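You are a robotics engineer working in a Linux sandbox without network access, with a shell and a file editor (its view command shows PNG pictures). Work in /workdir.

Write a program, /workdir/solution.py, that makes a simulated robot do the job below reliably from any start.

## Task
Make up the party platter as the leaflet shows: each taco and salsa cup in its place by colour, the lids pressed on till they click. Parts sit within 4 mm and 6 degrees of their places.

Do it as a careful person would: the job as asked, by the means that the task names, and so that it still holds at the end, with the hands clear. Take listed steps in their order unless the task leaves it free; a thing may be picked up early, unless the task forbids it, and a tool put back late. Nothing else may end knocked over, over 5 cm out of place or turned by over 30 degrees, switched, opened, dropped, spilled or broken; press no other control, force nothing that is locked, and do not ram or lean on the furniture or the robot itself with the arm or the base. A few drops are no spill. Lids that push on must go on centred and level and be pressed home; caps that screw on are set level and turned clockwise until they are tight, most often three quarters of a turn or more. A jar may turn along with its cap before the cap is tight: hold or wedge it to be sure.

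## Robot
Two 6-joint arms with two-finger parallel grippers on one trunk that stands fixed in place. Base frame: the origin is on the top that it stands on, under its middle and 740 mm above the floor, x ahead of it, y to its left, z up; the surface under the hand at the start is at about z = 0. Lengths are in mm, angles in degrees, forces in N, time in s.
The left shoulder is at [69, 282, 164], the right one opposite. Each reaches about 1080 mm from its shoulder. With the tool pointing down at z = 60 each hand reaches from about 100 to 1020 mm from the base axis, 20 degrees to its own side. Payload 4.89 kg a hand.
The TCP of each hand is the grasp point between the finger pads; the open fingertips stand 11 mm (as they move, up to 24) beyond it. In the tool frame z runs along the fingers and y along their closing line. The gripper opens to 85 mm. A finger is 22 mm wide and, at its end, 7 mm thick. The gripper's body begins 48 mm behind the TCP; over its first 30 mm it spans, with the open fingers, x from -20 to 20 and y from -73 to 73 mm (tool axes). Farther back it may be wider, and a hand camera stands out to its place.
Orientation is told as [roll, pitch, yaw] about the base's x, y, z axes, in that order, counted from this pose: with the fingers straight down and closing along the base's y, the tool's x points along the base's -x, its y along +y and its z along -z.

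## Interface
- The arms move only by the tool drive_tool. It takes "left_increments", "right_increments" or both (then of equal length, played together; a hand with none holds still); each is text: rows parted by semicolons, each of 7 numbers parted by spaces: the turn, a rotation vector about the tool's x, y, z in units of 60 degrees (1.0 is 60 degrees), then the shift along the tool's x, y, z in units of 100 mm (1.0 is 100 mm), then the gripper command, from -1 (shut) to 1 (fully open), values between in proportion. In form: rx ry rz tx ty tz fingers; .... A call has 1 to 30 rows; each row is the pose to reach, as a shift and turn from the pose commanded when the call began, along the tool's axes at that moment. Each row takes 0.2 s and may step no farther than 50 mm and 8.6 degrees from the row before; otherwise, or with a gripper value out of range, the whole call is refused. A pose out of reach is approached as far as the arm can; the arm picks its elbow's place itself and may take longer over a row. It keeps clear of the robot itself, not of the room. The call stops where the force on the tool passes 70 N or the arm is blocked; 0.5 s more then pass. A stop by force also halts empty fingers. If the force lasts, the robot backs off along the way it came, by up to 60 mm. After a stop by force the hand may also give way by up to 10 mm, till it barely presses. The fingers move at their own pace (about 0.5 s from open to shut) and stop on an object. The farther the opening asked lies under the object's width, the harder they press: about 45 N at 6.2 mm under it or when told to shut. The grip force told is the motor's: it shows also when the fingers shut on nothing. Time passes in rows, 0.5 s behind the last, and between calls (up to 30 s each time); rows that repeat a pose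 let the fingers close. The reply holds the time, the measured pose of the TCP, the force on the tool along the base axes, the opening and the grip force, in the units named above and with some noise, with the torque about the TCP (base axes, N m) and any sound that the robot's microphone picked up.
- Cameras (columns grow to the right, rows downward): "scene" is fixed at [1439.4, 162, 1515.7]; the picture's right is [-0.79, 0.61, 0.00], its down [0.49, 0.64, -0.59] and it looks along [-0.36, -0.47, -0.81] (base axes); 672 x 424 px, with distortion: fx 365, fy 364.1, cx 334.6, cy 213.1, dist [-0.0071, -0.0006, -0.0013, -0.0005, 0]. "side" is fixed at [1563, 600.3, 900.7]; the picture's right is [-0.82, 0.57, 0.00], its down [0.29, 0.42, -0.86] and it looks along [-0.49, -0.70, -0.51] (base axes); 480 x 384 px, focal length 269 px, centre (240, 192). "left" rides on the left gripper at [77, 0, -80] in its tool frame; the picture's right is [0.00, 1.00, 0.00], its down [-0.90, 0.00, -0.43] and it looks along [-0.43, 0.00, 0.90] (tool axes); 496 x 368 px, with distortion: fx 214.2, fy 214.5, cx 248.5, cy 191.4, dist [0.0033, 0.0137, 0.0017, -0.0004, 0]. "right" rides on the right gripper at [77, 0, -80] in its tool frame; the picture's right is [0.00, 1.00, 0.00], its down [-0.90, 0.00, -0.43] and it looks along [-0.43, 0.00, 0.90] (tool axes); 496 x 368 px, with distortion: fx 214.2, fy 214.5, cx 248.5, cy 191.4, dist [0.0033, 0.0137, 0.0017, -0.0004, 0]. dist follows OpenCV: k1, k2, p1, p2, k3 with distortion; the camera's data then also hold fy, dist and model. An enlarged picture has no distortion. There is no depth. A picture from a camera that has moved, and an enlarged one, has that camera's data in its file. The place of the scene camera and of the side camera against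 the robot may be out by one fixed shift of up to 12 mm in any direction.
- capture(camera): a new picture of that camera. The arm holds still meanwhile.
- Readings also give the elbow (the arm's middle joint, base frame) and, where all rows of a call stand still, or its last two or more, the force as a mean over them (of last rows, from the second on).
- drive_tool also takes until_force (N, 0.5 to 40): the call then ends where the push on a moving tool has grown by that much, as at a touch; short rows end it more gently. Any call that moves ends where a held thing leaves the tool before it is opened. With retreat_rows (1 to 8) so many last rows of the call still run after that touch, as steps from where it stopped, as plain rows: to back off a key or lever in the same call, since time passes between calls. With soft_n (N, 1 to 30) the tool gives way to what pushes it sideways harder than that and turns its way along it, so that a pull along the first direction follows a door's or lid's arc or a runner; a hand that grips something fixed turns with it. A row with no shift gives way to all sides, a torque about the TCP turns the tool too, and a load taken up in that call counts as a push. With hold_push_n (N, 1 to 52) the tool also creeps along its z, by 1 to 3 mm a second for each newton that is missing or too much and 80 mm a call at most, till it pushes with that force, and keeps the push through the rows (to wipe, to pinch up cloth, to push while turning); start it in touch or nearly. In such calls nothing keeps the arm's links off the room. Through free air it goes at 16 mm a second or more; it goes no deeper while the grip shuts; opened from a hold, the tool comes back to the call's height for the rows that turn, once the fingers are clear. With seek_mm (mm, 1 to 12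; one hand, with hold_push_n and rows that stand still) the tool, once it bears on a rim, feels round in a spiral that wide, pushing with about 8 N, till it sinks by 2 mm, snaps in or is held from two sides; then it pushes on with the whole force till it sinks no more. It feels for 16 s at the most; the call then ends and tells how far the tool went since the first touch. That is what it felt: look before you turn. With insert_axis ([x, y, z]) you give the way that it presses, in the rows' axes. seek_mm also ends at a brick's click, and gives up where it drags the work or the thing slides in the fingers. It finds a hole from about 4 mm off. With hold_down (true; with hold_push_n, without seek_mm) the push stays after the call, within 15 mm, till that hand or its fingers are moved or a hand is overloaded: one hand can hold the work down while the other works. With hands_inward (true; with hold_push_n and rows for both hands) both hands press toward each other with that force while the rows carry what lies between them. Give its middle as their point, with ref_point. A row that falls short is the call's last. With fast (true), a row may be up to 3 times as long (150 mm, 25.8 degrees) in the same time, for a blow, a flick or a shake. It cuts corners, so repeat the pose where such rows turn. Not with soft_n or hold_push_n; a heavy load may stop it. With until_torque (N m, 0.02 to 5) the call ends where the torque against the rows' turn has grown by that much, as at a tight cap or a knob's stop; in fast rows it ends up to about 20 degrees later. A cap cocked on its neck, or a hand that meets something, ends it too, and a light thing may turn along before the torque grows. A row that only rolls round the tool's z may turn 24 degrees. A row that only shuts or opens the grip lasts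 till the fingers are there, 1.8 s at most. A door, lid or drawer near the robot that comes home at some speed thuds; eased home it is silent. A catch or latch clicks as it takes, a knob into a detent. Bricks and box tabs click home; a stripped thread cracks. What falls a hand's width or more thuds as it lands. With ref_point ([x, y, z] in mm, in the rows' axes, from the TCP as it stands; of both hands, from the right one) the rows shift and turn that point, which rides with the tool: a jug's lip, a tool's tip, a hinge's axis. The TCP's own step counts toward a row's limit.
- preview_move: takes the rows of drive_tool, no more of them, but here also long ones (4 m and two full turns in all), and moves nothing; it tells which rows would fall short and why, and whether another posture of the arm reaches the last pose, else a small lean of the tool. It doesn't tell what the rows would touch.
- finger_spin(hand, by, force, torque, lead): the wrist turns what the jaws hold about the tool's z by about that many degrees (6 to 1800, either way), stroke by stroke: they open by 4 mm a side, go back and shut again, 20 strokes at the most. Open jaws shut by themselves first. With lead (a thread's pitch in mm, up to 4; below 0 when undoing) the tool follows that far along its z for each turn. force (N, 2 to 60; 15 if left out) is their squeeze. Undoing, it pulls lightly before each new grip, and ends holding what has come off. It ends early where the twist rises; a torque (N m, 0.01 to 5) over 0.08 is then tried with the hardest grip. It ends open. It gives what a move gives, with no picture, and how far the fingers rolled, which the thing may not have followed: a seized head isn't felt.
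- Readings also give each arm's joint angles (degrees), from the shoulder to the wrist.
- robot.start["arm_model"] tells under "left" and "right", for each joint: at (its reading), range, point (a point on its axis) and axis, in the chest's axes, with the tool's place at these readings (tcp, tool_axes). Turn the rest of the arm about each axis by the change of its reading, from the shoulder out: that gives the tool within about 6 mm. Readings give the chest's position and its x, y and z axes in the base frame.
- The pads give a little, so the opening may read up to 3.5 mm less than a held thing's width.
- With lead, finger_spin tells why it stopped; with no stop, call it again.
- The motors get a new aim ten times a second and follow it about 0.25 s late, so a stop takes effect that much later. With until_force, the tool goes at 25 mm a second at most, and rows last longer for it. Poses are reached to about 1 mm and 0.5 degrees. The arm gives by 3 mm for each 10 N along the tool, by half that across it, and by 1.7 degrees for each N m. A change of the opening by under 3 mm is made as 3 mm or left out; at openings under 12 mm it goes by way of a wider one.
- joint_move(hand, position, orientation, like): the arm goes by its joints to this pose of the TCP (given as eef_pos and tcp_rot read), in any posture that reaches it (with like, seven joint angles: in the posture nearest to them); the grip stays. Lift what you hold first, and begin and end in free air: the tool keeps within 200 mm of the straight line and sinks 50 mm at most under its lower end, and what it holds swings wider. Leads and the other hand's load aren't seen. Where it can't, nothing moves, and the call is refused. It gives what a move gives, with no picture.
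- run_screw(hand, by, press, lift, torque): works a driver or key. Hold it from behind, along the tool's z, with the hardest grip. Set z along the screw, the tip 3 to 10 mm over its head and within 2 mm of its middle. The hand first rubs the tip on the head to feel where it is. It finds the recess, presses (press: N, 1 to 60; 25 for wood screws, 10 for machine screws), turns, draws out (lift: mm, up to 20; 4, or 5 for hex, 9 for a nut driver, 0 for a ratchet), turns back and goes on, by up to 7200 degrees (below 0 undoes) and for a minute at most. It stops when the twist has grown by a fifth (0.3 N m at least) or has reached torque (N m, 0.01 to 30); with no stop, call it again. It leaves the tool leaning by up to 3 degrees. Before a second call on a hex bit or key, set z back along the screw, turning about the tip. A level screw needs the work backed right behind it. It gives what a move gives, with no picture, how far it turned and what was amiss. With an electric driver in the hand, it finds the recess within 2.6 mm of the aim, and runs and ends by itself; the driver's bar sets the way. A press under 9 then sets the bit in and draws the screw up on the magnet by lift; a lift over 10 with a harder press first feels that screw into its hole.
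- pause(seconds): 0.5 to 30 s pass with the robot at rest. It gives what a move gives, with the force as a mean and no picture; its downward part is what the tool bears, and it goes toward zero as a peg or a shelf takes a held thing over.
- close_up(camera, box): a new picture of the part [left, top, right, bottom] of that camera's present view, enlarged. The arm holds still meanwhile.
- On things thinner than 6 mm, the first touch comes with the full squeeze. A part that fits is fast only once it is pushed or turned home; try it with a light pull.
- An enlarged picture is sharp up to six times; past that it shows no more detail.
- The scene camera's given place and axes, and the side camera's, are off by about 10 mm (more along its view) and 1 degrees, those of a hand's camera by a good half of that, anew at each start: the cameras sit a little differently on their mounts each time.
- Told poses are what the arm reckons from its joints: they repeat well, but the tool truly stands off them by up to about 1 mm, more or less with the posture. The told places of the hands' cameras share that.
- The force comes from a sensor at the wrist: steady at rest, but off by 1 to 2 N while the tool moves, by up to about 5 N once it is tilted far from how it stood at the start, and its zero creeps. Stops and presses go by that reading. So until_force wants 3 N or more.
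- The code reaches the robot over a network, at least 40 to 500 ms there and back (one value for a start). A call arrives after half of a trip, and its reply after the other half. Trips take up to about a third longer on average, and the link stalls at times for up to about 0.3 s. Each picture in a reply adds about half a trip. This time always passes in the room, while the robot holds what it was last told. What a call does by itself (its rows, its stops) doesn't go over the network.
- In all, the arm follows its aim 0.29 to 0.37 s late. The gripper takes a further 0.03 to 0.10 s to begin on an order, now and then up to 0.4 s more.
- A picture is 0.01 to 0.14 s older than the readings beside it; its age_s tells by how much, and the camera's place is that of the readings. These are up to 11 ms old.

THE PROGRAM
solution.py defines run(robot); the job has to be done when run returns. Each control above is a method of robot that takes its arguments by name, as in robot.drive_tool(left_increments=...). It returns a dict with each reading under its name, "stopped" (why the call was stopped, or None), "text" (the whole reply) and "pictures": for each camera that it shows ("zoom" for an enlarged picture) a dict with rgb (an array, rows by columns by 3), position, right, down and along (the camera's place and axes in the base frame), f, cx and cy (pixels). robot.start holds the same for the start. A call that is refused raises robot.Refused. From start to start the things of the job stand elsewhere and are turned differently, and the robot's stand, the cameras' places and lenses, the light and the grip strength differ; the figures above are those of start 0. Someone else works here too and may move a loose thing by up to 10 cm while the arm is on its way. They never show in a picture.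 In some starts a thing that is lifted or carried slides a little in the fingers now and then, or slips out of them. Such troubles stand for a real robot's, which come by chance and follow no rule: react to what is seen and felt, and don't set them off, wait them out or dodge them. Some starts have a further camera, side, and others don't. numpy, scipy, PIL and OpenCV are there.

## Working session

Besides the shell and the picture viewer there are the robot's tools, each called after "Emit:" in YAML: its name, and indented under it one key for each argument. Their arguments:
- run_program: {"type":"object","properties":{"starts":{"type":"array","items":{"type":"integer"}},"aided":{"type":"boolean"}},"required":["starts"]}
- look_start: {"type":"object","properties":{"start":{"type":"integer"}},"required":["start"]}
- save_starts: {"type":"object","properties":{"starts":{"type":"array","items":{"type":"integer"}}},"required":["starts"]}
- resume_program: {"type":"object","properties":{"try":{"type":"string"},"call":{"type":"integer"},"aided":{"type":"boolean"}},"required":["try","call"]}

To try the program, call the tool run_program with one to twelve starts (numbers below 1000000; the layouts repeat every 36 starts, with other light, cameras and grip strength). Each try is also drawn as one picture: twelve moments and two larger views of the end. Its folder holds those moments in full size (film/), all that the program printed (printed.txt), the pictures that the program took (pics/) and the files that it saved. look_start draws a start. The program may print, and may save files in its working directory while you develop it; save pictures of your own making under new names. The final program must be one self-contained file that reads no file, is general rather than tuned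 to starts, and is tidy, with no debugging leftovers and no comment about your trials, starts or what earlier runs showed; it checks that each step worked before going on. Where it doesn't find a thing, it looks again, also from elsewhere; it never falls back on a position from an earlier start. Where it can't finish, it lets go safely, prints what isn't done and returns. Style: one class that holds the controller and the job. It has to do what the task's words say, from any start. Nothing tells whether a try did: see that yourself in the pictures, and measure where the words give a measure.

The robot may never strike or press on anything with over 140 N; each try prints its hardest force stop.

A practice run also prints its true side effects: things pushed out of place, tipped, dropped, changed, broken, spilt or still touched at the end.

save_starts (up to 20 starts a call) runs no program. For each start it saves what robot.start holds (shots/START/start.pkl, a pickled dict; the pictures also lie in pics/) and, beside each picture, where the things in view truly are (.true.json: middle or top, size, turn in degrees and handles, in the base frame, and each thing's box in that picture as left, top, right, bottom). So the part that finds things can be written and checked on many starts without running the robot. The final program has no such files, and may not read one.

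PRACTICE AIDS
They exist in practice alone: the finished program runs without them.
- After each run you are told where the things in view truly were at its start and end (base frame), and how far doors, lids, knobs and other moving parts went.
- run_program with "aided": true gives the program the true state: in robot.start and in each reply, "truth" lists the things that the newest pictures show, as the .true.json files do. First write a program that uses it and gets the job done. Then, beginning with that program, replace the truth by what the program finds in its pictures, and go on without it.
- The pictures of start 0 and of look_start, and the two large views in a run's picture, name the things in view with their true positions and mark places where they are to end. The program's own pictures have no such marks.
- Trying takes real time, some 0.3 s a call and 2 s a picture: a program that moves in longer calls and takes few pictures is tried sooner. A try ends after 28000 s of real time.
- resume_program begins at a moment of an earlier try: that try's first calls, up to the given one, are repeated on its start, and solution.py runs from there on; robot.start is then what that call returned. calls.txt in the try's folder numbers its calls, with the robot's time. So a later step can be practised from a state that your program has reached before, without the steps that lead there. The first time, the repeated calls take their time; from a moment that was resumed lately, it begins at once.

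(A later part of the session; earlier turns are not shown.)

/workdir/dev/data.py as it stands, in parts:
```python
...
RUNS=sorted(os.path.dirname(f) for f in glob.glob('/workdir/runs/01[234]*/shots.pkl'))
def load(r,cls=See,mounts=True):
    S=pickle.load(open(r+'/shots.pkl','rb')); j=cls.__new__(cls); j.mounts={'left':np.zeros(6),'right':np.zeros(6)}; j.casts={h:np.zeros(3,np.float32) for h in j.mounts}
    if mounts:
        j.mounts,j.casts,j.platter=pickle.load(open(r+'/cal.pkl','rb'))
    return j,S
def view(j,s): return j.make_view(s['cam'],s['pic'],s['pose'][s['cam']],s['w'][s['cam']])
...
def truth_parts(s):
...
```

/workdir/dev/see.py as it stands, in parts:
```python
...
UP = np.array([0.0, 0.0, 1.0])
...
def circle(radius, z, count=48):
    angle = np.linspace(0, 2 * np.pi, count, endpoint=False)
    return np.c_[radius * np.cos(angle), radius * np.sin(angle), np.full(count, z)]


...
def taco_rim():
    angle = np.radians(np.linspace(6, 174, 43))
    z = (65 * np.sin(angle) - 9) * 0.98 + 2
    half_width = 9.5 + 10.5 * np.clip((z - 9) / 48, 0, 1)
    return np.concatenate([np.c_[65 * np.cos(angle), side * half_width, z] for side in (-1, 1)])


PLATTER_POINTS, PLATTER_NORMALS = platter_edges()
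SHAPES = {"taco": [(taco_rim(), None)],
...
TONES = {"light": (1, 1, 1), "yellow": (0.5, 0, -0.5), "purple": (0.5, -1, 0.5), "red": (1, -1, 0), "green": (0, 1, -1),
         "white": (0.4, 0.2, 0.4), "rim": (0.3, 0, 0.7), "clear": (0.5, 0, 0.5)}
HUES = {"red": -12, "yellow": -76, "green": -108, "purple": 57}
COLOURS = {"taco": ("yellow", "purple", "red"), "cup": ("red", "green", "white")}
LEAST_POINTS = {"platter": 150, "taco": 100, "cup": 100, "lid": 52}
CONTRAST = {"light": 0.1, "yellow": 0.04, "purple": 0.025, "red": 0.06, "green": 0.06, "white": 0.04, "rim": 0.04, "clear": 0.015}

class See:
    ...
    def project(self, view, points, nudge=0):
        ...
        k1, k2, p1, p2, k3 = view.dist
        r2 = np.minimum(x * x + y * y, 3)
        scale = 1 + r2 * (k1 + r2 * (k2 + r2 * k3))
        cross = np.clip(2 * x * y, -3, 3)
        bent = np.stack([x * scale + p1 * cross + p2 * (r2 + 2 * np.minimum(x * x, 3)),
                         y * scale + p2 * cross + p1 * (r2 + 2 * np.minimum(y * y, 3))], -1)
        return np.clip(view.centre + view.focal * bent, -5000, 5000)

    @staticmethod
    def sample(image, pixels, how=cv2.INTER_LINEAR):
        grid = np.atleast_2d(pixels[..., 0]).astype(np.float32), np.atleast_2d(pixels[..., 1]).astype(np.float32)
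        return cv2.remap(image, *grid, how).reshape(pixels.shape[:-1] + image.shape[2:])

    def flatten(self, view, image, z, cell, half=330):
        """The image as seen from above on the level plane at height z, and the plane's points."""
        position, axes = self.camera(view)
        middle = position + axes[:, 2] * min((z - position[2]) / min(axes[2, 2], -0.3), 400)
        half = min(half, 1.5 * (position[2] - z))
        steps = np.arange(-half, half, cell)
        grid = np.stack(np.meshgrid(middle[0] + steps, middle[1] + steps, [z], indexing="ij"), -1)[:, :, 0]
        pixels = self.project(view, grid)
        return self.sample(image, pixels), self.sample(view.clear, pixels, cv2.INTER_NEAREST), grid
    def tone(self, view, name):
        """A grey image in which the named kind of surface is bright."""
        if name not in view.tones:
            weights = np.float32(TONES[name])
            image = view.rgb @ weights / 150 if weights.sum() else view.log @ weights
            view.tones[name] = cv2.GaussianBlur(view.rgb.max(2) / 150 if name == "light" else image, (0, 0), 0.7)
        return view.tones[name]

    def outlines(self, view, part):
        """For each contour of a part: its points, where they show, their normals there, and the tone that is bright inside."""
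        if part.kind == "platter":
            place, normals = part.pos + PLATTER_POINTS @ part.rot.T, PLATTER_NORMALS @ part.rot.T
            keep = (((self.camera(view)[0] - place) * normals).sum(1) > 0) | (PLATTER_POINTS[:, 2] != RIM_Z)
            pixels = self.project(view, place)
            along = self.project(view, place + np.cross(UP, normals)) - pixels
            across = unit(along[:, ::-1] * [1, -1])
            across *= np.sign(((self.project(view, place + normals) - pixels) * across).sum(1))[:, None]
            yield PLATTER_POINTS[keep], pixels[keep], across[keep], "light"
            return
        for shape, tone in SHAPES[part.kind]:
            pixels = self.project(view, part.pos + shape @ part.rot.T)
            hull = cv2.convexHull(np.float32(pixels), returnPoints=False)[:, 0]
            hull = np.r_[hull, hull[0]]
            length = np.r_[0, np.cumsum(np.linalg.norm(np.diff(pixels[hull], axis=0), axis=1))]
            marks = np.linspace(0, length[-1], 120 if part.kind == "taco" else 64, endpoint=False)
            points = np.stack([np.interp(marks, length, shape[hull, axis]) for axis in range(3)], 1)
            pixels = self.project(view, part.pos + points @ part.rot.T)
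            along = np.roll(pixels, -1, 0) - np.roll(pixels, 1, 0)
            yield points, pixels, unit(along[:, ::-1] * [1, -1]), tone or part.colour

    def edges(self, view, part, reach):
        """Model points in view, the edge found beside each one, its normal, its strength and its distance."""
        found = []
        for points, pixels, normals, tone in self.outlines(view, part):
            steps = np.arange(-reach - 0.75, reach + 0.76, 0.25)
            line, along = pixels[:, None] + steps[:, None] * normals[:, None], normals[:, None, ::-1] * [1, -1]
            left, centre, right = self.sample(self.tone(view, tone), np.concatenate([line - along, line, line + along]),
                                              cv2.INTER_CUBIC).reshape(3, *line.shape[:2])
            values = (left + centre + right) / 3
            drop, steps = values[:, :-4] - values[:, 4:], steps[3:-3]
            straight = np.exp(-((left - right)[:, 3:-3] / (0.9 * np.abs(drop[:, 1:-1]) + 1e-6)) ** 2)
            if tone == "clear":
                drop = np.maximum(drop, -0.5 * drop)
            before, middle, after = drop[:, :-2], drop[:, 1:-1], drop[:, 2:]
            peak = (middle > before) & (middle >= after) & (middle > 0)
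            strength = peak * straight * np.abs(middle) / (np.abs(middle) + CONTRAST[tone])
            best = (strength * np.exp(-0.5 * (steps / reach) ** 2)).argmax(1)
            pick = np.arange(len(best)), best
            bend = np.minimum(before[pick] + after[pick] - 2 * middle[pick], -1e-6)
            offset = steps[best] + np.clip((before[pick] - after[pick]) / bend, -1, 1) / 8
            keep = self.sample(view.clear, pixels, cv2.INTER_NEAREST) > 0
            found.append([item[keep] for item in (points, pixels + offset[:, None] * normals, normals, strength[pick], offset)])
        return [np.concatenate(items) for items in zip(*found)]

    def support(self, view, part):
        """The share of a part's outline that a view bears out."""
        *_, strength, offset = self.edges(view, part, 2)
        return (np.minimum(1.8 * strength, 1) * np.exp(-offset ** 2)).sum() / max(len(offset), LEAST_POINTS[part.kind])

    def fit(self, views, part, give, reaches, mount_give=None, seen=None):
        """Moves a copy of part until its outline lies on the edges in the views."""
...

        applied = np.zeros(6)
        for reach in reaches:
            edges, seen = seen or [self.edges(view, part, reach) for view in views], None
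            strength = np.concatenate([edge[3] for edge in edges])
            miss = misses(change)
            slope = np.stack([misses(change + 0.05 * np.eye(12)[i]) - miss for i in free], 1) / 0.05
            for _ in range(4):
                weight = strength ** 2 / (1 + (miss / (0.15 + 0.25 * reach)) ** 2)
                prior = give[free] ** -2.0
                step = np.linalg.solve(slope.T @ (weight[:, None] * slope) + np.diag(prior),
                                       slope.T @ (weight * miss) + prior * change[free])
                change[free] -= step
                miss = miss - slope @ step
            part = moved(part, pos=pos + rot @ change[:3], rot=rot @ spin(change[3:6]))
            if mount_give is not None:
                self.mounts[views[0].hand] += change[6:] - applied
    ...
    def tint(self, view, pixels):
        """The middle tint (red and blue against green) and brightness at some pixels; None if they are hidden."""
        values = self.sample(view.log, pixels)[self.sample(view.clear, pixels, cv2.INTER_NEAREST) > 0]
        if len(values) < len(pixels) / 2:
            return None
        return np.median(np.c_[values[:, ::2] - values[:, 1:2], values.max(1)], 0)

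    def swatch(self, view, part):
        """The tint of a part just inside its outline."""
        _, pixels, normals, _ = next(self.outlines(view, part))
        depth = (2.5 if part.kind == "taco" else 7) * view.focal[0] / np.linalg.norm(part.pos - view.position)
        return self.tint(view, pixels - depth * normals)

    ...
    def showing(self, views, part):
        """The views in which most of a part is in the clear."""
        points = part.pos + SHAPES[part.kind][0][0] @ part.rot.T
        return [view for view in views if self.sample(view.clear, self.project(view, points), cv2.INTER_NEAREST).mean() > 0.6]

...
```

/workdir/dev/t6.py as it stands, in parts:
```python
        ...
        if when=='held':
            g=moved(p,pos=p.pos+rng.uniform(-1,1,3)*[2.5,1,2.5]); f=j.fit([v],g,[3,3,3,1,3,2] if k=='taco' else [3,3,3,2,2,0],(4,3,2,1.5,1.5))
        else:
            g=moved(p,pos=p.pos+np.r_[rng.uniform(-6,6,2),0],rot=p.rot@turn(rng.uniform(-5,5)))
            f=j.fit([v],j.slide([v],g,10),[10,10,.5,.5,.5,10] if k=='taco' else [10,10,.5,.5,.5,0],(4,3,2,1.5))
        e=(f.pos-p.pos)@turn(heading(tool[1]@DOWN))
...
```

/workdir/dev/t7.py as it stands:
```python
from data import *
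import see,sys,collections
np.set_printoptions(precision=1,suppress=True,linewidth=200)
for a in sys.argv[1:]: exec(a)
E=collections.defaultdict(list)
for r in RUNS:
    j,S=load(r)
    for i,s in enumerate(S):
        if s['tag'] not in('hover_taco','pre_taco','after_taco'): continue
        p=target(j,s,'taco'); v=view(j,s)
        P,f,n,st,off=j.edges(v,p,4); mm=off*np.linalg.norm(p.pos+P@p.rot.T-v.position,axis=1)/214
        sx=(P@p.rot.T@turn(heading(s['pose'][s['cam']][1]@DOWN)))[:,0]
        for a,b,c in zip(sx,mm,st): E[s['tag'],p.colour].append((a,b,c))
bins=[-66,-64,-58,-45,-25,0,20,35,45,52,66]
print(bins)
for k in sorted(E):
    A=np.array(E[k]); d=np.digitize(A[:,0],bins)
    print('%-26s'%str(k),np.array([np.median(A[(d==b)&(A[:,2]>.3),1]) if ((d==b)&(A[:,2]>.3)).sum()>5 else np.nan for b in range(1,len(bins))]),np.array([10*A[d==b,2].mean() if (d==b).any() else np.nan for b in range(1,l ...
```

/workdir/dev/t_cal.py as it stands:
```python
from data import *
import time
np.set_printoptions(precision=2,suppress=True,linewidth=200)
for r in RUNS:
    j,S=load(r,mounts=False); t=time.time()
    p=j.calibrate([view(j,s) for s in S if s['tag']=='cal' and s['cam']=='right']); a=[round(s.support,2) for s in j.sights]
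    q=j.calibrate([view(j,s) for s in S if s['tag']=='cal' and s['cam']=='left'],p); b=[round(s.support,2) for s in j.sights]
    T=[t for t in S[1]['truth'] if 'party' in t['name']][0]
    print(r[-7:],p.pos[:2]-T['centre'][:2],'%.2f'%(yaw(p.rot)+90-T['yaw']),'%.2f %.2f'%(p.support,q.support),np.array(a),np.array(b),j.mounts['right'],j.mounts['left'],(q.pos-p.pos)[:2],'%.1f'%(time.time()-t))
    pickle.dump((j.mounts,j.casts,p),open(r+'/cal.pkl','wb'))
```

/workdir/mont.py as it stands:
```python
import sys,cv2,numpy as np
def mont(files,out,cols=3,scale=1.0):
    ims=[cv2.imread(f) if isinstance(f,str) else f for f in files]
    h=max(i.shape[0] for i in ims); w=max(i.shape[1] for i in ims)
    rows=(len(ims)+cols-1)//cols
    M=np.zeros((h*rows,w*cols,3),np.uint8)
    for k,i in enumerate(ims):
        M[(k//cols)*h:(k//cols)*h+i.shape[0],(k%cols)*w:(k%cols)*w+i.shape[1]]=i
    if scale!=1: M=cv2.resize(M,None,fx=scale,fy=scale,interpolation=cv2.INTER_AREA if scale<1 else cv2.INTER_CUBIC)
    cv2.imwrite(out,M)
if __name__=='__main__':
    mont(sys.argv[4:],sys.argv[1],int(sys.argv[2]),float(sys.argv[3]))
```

View /workdir/v/a.png

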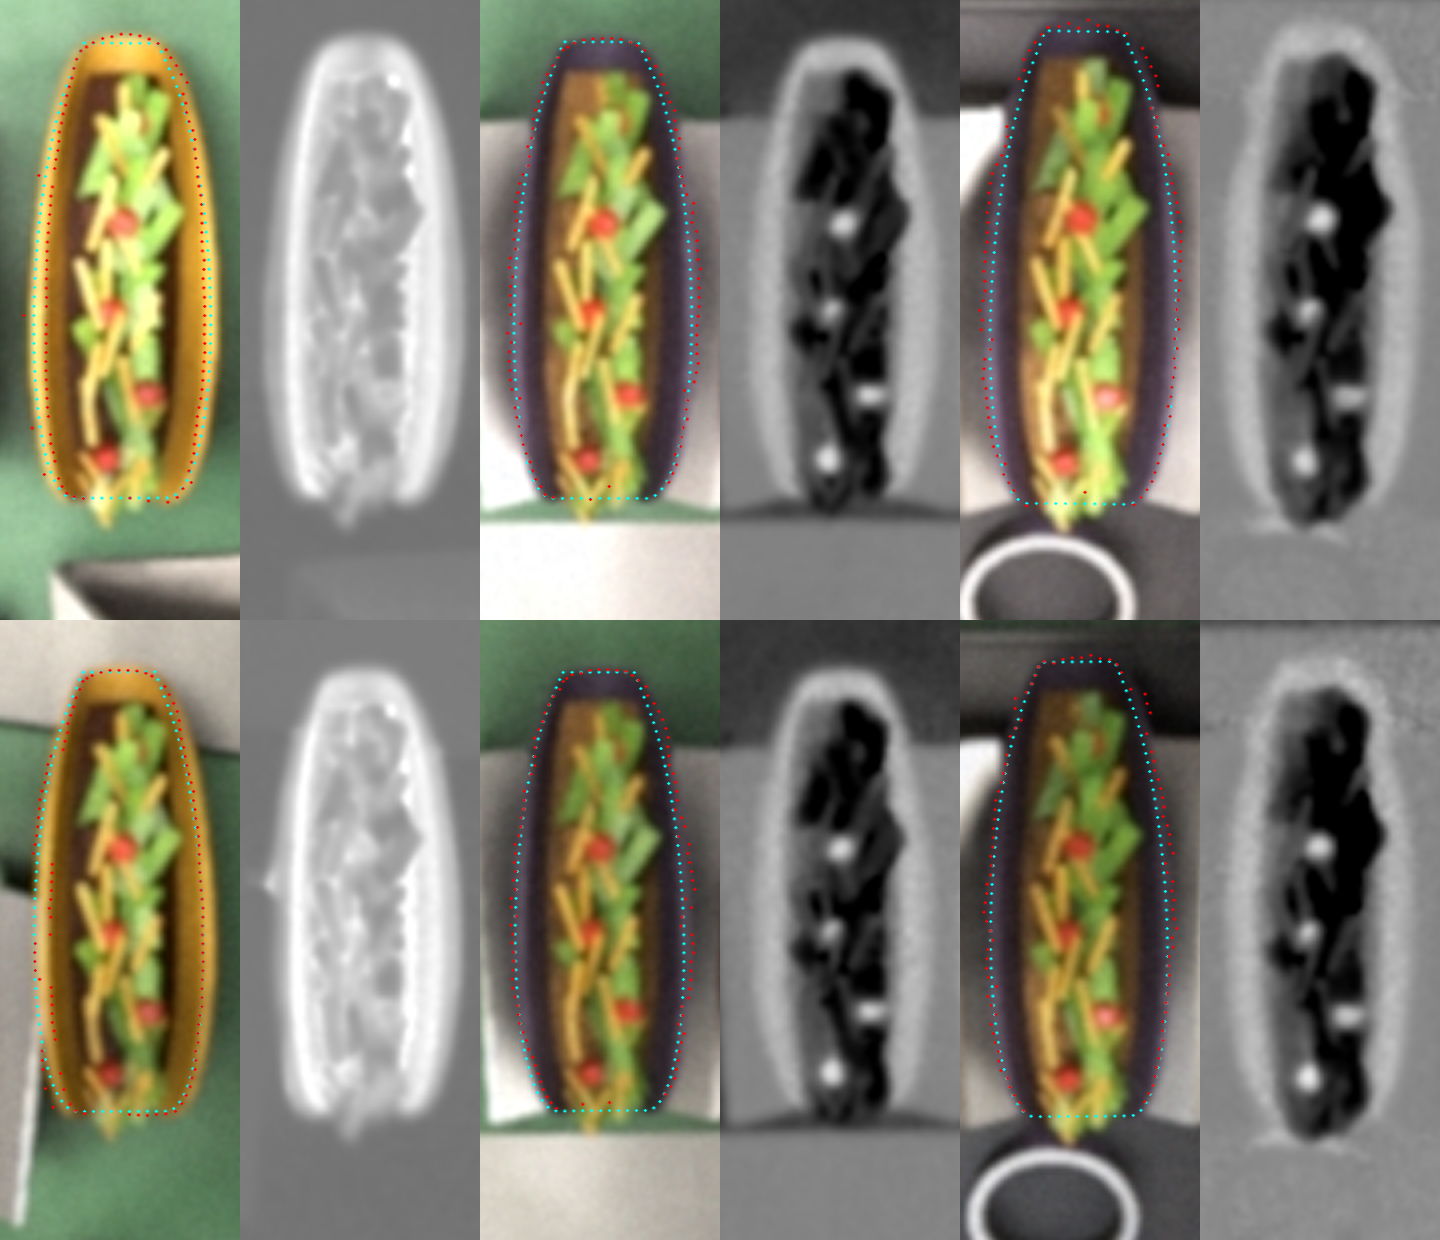

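```bash
cd /workdir/dev && python3 - <<'E'
s=open('see.py').read()
s=s.replace('''            image = view.rgb @ weights / 150 if weights.sum() else view.log @ weights
''','''            image = view.log @ weights if name in LOGS else view.rgb * np.exp(-self.casts[view.hand]) @ weights / 150
''')
s=s.replace('CONTRAST = {','LOGS = ("purple", "green")\nCONTRAST = {')
s=s.replace('''    angle = np.radians(np.linspace(6, 174, 43))
    z = (65 * np.sin(angle) - 9) * 0.98 + 2
    half_width = 9.5 + 10.5 * np.clip((z - 9) / 48, 0, 1)
    return np.concatenate([np.c_[65 * np.cos(angle), side * half_width, z] for side in (-1, 1)])
''','''    angle = np.radians(np.linspace(0, 180, 49))
    arc = 65.3 * np.sin(angle)
    bend = np.minimum(arc / 9.5, 1.35)
    half_width = 9.7 * np.sin(bend) + (arc - 9.5 * bend) * 0.218
    z = 9.7 * (1 - np.cos(bend)) + (arc - 9.5 * bend) * 0.95
    return np.concatenate([np.c_[65.3 * np.cos(angle), side * half_width, z] for side in (-1, 1)])
''')
open('see.py','w').write(s)
E
python3 t7.py; python3 t7.py "see.LOGS=()"; python3 t6.py taco
```

```text
[-66, -64, -58, -45, -25, 0, 20, 35, 45, 52, 66]
('after_taco', 'purple')   [ 0.7  0.3  0.6  0.5  0.3 -0.3 -0.7 -0.8 -0.6  0. ] [5.7 5.8 5.3 5.8 5.7 6.2 6.6 6.5 4.4 1. ]
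('after_taco', 'red')      [ 1.   1.2  0.9  0.3  0.  -0.1 -0.1  0.   0.2  0.3] [5.9 5.8 6.1 6.6 6.9 7.3 7.4 7.3 6.6 2. ]
('after_taco', 'yellow')   [ 0.7  1.   0.9  0.4  0.  -0.1 -0.1  0.   0.   0.5] [6.5 6.2 6.5 6.8 7.  7.1 7.4 7.3 6.7 3.5]
('hover_taco', 'purple')   [ 0.   0.1  0.1  0.   0.2 -0.2 -0.8 -1.  -1.2 -0.6] [8.  8.  7.  6.1 5.7 5.9 6.3 5.9 3.5 1.8]
('hover_taco', 'red')      [ 0.7  1.   0.8  0.3 -0.  -0.1 -0.1  0.1 -0.   0. ] [7.4 7.1 6.8 6.7 6.9 7.1 7.2 6.9 5.9 2.8]
('hover_taco', 'yellow')   [0.6 0.8 0.7 0.2 0.1 0.  0.1 0.2 0.1 0.2] [7.5 7.3 7.2 7.2 7.  7.1 7.2 7.2 6.6 3.6]
('pre_taco', 'purple')     [ 0.3  0.4  0.3  0.2 -0.1 -0.7 -0.6 -0.3 -0.4  nan] [8.  7.8 6.9 6.  5.8 6.1 6.  2.8 2.  nan]
('pre_taco', 'red')        [ 0.7  0.9  0.5  0.1 -0.3 -0.4 -0.   0.3  0.1  nan] [7.  6.8 6.7 6.7 7.1 7.  6.8 2.7 1.9 nan]
('pre_taco', 'yellow')     [ 0.7  0.9  0.6  0.1 -0.2 -0.4 -0.   0.4  0.5  nan] [7.5 7.3 7.4 7.3 7.1 7.  7.1 3.3 2.4 nan]
[-66, -64, -58, -45, -25, 0, 20, 35, 45, 52, 66]
('after_taco', 'purple')   [ 0.6  1.   0.7  0.2 -0.1 -0.2  0.1  0.4  0.3  0.3] [3.4 3.2 3.5 4.5 5.  5.3 5.1 4.4 3.6 0.9]
('after_taco', 'red')      [ 1.   1.2  0.9  0.3  0.  -0.1 -0.1  0.   0.2  0.3] [5.9 5.8 6.1 6.6 6.9 7.3 7.4 7.3 6.6 2. ]
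('after_taco', 'yellow')   [ 0.7  1.   0.9  0.4  0.  -0.1 -0.1  0.   0.   0.5] [6.5 6.2 6.5 6.8 7.  7.1 7.4 7.3 6.7 3.5]
('hover_taco', 'purple')   [ 0.5  0.7  0.5  0.2 -0.1 -0.1 -0.   0.4  0.1 -0. ] [7.3 6.8 5.2 4.9 5.2 5.  4.2 2.5 2.2 2.2]
('hover_taco', 'red')      [ 0.7  1.   0.8  0.3 -0.  -0.1 -0.1  0.1 -0.   0. ] [7.4 7.1 6.8 6.7 6.9 7.1 7.2 6.9 5.9 2.8]
('hover_taco', 'yellow')   [0.6 0.8 0.7 0.2 0.1 0.  0.1 0.2 0.1 0.2] [7.5 7.3 7.2 7.2 7.  7.1 7.2 7.2 6.6 3.6]
('pre_taco', 'purple')     [ 0.5  0.7  0.3 -0.  -0.3 -0.5 -0.   0.1  0.1  nan] [7.  6.5 5.5 5.1 5.  3.7 3.5 2.1 1.6 nan]
('pre_taco', 'red')        [ 0.7  0.9  0.5  0.1 -0.3 -0.4 -0.   0.3  0.1  nan] [7.  6.8 6.7 6.7 7.1 7.  6.8 2.7 1.9 nan]
('pre_taco', 'yellow')     [ 0.7  0.9  0.6  0.1 -0.2 -0.4 -0.   0.4  0.5  nan] [7.5 7.3 7.4 7.3 7.1 7.  7.1 3.3 2.4 nan]
('taco', 'after', 'purple')  37 mean [-2.11 -0.06 -0.01 -0.7 ] sd [1.96 0.51 0.06 0.5 ] max [7.42 1.37 0.14 1.91] sup [0.43 0.48 0.59] [47. 35.]
('taco', 'after', 'red')     36 mean [-0.99  0.15  0.13 -0.26] sd [0.56 0.52 0.05 0.24] max [2.53 1.55 0.23 0.7 ] sup [0.76 0.79 0.81] [ 4. 39.]
('taco', 'after', 'yellow')  36 mean [-0.88 -0.01  0.18 -0.25] sd [0.54 0.47 0.07 0.29] max [2.12 1.3  0.3  1.  ] sup [0.72 0.76 0.82] [43. 31.]
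('taco', 'held', 'purple')   36 mean [ 0.34  0.15 -0.3  -0.09] sd [0.83 0.69 2.32 0.93] max [2.58 1.79 7.78 2.49] sup [0.27 0.33 0.4 ] [56. 22.]
('taco', 'held', 'red')      36 mean [ 0.18  0.18 -2.73  0.07] sd [1.21 0.69 3.16 0.79] max [3.36 1.74 7.79 1.58] sup [0.32 0.38 0.47] [55. 38.]
('taco', 'held', 'yellow')   35 mean [-0.42  0.24 -2.62 -0.14] sd [0.63 0.85 3.11 1.  ] max [1.45 2.45 7.03 1.92] sup [0.33 0.41 0.49] [43. 30.]
('taco', 'hover', 'purple')  36 mean [-0.17 -0.21 -0.07 -0.34] sd [0.41 1.28 0.05 1.38] max [0.92 7.02 0.15 8.19] sup [0.34 0.64 0.71] [51. 20.]
('taco', 'hover', 'red')     36 mean [-0.78  0.04  0.12  0.12] sd [0.5  0.52 0.03 0.21] max [2.26 1.13 0.19 0.49] sup [0.81 0.84 0.85] [ 6. 29.]
('taco', 'hover', 'yellow')  36 mean [-0.76  0.1   0.21  0.02] sd [0.47 0.62 0.07 0.23] max [2.15 1.53 0.42 0.42] sup [0.74 0.8  0.86] [47. 16.]
('taco', 'pre', 'purple')    36 mean [-0.49 -0.19 -0.   -0.53] sd [0.42 0.77 0.12 0.76] max [1.41 2.29 0.32 3.87] sup [0.27 0.5  0.63] [ 6. 26.]
('taco', 'pre', 'red')       36 mean [-0.76  0.18 -0.18  0.03] sd [0.43 0.63 0.08 0.26] max [2.03 1.25 0.36 0.52] sup [0.69 0.7  0.71] [ 6. 30.]
('taco', 'pre', 'yellow')    36 mean [-0.77  0.36 -0.13  0.12] sd [0.39 0.73 0.13 0.52] max [1.82 2.37 0.34 2.91] sup [0.29 0.69 0.71] [12. 29.]
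```

```bash
cd /workdir/dev && python3 - <<'E'
s=open('see.py').read()
s=s.replace('''SHAPES = {"taco": [(taco_rim(), None)],
          "cup": [(circle(23.3, 27.3), None), (circle(26.4, 32.5), "rim")],
          "lid": [(np.r_[circle(27.8, 1.7), circle(28.8, 9.9)], "clear")]}''','''DICE = np.r_[circle(3.9, 0, 12), circle(2.9, 2.6, 8), circle(2.9, -2.6, 8)]
TOMATOES = [[-30, -0.2, 49.4], [-10.5, -2.9, 53.2], [10.2, 6.1, 54.6], [30.5, -3.6, 49]]
SHAPES = {"taco": [(taco_rim(), None, 120)] + [(DICE + place, "tomato", 12) for place in TOMATOES],
          "cup": [(circle(23.3, 27.3), None, 64), (circle(26.4, 32.5), "rim", 64)],
          "lid": [(np.r_[circle(27.8, 1.7), circle(28.8, 9.9)], "clear", 64)]}''')
s=s.replace("for shape, tone in SHAPES[part.kind]:","for shape, tone, count in SHAPES[part.kind]:").replace('120 if part.kind == "taco" else 64','count')
s=s.replace('"white": (0.4','"tomato": (1, -1.3, 0.3), "white": (0.4').replace('"white": 0.04,','"white": 0.04, "tomato": 0.06,')
s=s.replace('"taco": 100, "cup": 100','"taco": 130, "cup": 100')
s=s.replace("66","66").replace("65.3 * np.cos(angle)","65.8 * np.cos(angle)")
s=s.replace('''        found = []
        for points, pixels, normals, tone in self.outlines(view, part):
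            steps = np.arange(-reach - 0.75, reach + 0.76, 0.25)
''','''        found = []
        reach = max(1.5, reach * self.scale(view, part))
        for points, pixels, normals, tone in self.outlines(view, part):
            steps = np.arange(-reach - 0.75, reach + 0.76, 0.25)
''')
s=s.replace('''    def support(self, view, part):''','''    @staticmethod
    def scale(view, part):
        """Pixels to the millimetre where a part is."""
        return view.focal[0] / max((part.pos + 20 * UP - view.position) @ view.axes[:, 2], 60)

    def support(self, view, part):''')
s=s.replace("np.exp(-offset ** 2)).sum()","np.exp(-(offset / max(1, 0.7 * self.scale(view, part))) ** 2)).sum()")
s=s.replace("(0.15 + 0.25 * reach)) ** 2)","(0.15 + 0.25 * reach * max(1, self.scale(views[0], part)))) ** 2)")
s=s.replace("* view.focal[0] / np.linalg.norm(part.pos - view.position)","* self.scale(view, part)")
open('see.py','w').write(s)
E
python3 t_cal.py | cut -c1-60 | head -3
cat > t8.py <<'E'
from data import *
import see
np.set_printoptions(precision=2,suppress=True,linewidth=200)
from scipy.optimize import least_squares
full=see.SHAPES['taco']; O=[[] for _ in range(4)]
for r in RUNS[::2]:
    j,S=load(r)
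    for i,s in enumerate(S):
        if s['tag'] not in('hover_taco','pre_taco','after_taco','final'): continue
        v=view(j,s)
        for p in truth_parts(s):
            if p.kind!='taco' or p.colour=='purple' or p.tilt>0 or not j.showing([v],p) or np.linalg.norm(p.pos-v.position)>270: continue
            see.SHAPES['taco']=full[:1]
            f=j.fit([v],p,[5,5,.2,.1,.1,3],(3,2,1.5))
            if f.support<.55: continue
            for k in range(4):
                see.SHAPES['taco']=[full[k+1]]; P,q,n,st,off=j.edges(v,f,2.5); O[k].append((j,v,f,P-see.TOMATOES[k],q,n,st))
for k in range(4):
    res=lambda x:np.concatenate([((j.project(v,f.pos+(P*x[3]+x[:3])@f.rot.T)-q)*n).sum(1)*st for j,v,f,P,q,n,st in O[k]])
    r=least_squares(res,np.r_[see.TOMATOES[k],1],loss='cauchy',f_scale=.3); print(len(O[k]),r.x,np.mean([o[-1].mean() for o in O[k] if len(o[-1])]))
E
python3 t8.py
```

```text
_start2 [ 0.25 -0.66] -0.12 0.84 0.77 [0.75 0.83 0.84 0.84 0
_start6 [ 0.63 -1.29] -0.19 0.83 0.82 [0.72 0.81 0.86 0.8  0
_start0 [-0.09 -0.21] -0.14 0.74 0.84 [0.6  0.71 0.79 0.69 0
184 [-29.89  -0.11  49.81   0.84] 0.6622931
184 [-9.93 -2.45 52.39  0.81] 0.6085656
184 [10.06  5.82 53.62  0.8 ] 0.48503104
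184 [30.42 -3.44 47.91  0.84] 0.61690825
numpy/_core/fromnumeric.py:3860: RuntimeWarning: Mean of empty slice.
  return _methods._mean(a, axis=axis, dtype=dtype,
numpy/_core/_methods.py:144: RuntimeWarning: invalid value encountered in scalar divide
  ret = ret.dtype.type(ret / rcount)
Traceback (most recent call last):
  File "/workdir/dev/t_cal.py", line 7, in <module>
    q=j.calibrate([view(j,s) for s in S if s['tag']=='cal' and s['cam']=='left'],p); b=[round(s.support,2) for s in j.sights]
  File "/workdir/dev/see.py", line 284, in calibrate
    red, blue, _ = np.median([tint for tint in tints if tint is not None], 0)
    ^^^^^^^^^^^^
TypeError: cannot unpack non-iterable numpy.float64 object
```

```bash
cd /workdir/dev && python3 - <<'E'
s=open('see.py').read()
s=s.replace("if len(values) < len(pixels) / 2:","if len(values) < min(len(pixels) / 2, 40):")
s=s.replace("DICE = np.r_[circle(3.9, 0, 12), circle(2.9, 2.6, 8), circle(2.9, -2.6, 8)]","DICE = np.r_[circle(3.25, 0, 12), circle(2.4, 2.2, 8), circle(2.4, -2.2, 8)]")
s=s.replace("[[-30, -0.2, 49.4], [-10.5, -2.9, 53.2], [10.2, 6.1, 54.6], [30.5, -3.6, 49]]","[[-30, -0.1, 49.8], [-10, -2.5, 52.4], [10, 5.8, 53.6], [30.4, -3.4, 48]]")
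open('see.py','w').write(s)
s=open('t6.py').read()
s=s.replace("(4,3,2,1.5,1.5))","(4,3,2,1.5,1,1))").replace("(4,3,2,1.5))","(3,2,1.5,1))")
open('t6.py','w').write(s)
E
python3 t_cal.py | cut -c1-60 | tail -3;  python3 t6.py taco; python3 t6.py taco "see.LOGS=();see.TONES['purple']=(.8,-2.1,1)"  | grep purple; python3 t6.py taco "see.TONES['purple']=(.45,-1.05,.5)"  | grep purple;python3 t6.py taco "see.TONES['purple']=(.4,-1.1,.5)"  | grep purple
```

```text
start51 [0.09 0.31] -0.01 0.84 0.85 [0.73 0.84 0.84 0.81 0.8
start55 [-0.26 -0.  ] -0.28 0.82 0.78 [0.71 0.79 0.83 0.8  0
start56 [ 0.13 -0.03] 0.10 0.86 0.84 [0.74 0.85 0.87 0.85 0.
('taco', 'after', 'purple')  37 mean [-0.47 -0.02 -0.04 -0.42] sd [0.63 0.46 0.05 0.43] max [2.11 0.96 0.15 1.61] sup [0.51 0.56 0.65] [ 4. 35.]
('taco', 'after', 'red')     36 mean [-0.47  0.16  0.07 -0.23] sd [0.55 0.53 0.06 0.26] max [2.   1.61 0.23 0.69] sup [0.78 0.79 0.83] [ 4. 39.]
('taco', 'after', 'yellow')  36 mean [-0.38 -0.01  0.1  -0.24] sd [0.53 0.46 0.06 0.3 ] max [1.71 1.21 0.24 1.  ] sup [0.73 0.76 0.82] [ 4. 19.]
('taco', 'held', 'purple')   36 mean [ 1.18  0.24 -1.14 -0.01] sd [0.83 0.51 0.62 0.3 ] max [3.46 1.24 2.22 0.56] sup [0.43 0.45 0.51] [56. 22.]
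('taco', 'held', 'red')      36 mean [ 0.4   0.21 -1.42  0.03] sd [0.88 0.5  0.74 0.37] max [3.64 1.69 3.22 0.93] sup [0.44 0.47 0.5 ] [55. 38.]
('taco', 'held', 'yellow')   35 mean [ 0.08  0.28 -0.97 -0.15] sd [0.55 0.48 0.45 0.35] max [1.57 1.74 1.98 1.02] sup [0.44 0.46 0.49] [43. 30.]
('taco', 'hover', 'purple')  36 mean [ 0.08 -0.   -0.12 -0.1 ] sd [0.39 0.56 0.04 0.26] max [1.   1.09 0.19 0.6 ] sup [0.64 0.66 0.73] [ 4. 32.]
('taco', 'hover', 'red')     36 mean [-0.39  0.04  0.02  0.14] sd [0.48 0.52 0.04 0.24] max [1.73 1.12 0.1  0.68] sup [0.81 0.83 0.85] [ 6. 29.]
('taco', 'hover', 'yellow')  36 mean [-0.36  0.08  0.1  -0.  ] sd [0.46 0.61 0.07 0.23] max [1.79 1.43 0.26 0.53] sup [0.74 0.81 0.86] [ 6. 16.]
('taco', 'pre', 'purple')    36 mean [-0.14  0.12 -0.2  -0.12] sd [0.42 0.57 0.19 0.29] max [0.86 1.49 0.54 0.66] sup [0.46 0.5  0.61] [ 4. 21.]
('taco', 'pre', 'red')       36 mean [-0.3   0.19 -0.17  0.05] sd [0.43 0.6  0.08 0.24] max [1.62 1.2  0.36 0.52] sup [0.67 0.68 0.7 ] [ 6. 30.]
('taco', 'pre', 'yellow')    36 mean [-0.3   0.28 -0.11 -0.08] sd [0.41 0.63 0.15 0.41] max [1.39 1.39 0.33 2.16] sup [0.31 0.69 0.71] [43. 29.]
('taco', 'after', 'purple')  37 mean [-0.47  0.02 -0.02 -0.18] sd [0.62 0.44 0.04 0.27] max [2.07 0.93 0.1  0.71] sup [0.55 0.56 0.65] [ 4. 35.]
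('taco', 'held', 'purple')   36 mean [ 1.89  0.2  -1.39  0.03] sd [1.23 0.49 1.26 0.31] max [4.44 1.07 6.61 0.74] sup [0.4  0.43 0.49] [ 2. 34.]
('taco', 'hover', 'purple')  36 mean [-0.25  0.03 -0.05  0.05] sd [0.39 0.58 0.05 0.21] max [0.96 1.22 0.17 0.42] sup [0.7  0.77 0.82] [ 4. 32.]
('taco', 'pre', 'purple')    36 mean [-0.18  0.2  -0.14  0.01] sd [0.37 0.58 0.13 0.24] max [0.92 1.32 0.39 0.47] sup [0.53 0.58 0.65] [ 4. 21.]
('taco', 'after', 'purple')  37 mean [-0.5  -0.15 -0.06 -0.27] sd [0.65 0.56 0.06 0.72] max [2.19 1.56 0.17 1.69] sup [0.42 0.45 0.57] [ 4. 35.]
('taco', 'held', 'purple')   36 mean [ 1.49  0.25 -1.06  0.04] sd [1.12 0.55 0.95 0.3 ] max [3.97 1.54 3.5  0.85] sup [0.43 0.44 0.51] [ 2. 22.]
('taco', 'hover', 'purple')  36 mean [ 0.06  0.   -0.16 -0.1 ] sd [0.39 0.56 0.03 0.34] max [0.93 1.13 0.21 0.7 ] sup [0.54 0.6  0.67] [43. 32.]
('taco', 'pre', 'purple')    36 mean [-0.08  0.12 -0.27 -0.15] sd [0.41 0.74 0.14 0.69] max [0.95 2.02 0.53 2.42] sup [0.23 0.41 0.57] [10. 21.]
('taco', 'after', 'purple')  37 mean [-0.61 -0.24 -0.06 -0.09] sd [0.71 0.75 0.07 1.14] max [2.29 1.99 0.2  1.94] sup [0.35 0.38 0.49] [43. 35.]
('taco', 'held', 'purple')   36 mean [ 2.14  0.18 -1.39  0.15] sd [1.23 0.57 1.25 0.38] max [4.51 1.57 3.54 0.86] sup [0.37 0.41 0.47] [41. 34.]
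('taco', 'hover', 'purple')  36 mean [ 0.06 -0.06 -0.17 -0.04] sd [0.42 0.7  0.04 0.68] max [0.9  1.62 0.25 2.38] sup [0.38 0.49 0.59] [51. 20.]
('taco', 'pre', 'purple')    36 mean [-0.04  0.07 -0.29 -0.19] sd [0.41 0.99 0.13 0.91] max [0.98 3.   0.59 2.73] sup [0.23 0.32 0.54] [56. 21.]
```

```bash
cd /workdir && ls && ls dev && wc -l dev/see.py xlib.py e2.py kin.py
```

```text
ba.py
dev
dump.py
dump2.py
e1.py
e2.py
geo.py
kin.py
m25.npy
m25b.npy
mont.py
pics
runs
sh.py
shots
solution.py
start0
tg.py
v
vlib.py
xlib.py
data.py
det.pkl
see.py
t1.py
t2.py
t3.py
t4.py
t5.py
t6.py
t7.py
t8.py
t_cal.py
  384 dev/see.py
   60 xlib.py
  131 e2.py
   30 kin.py
  605 total
```

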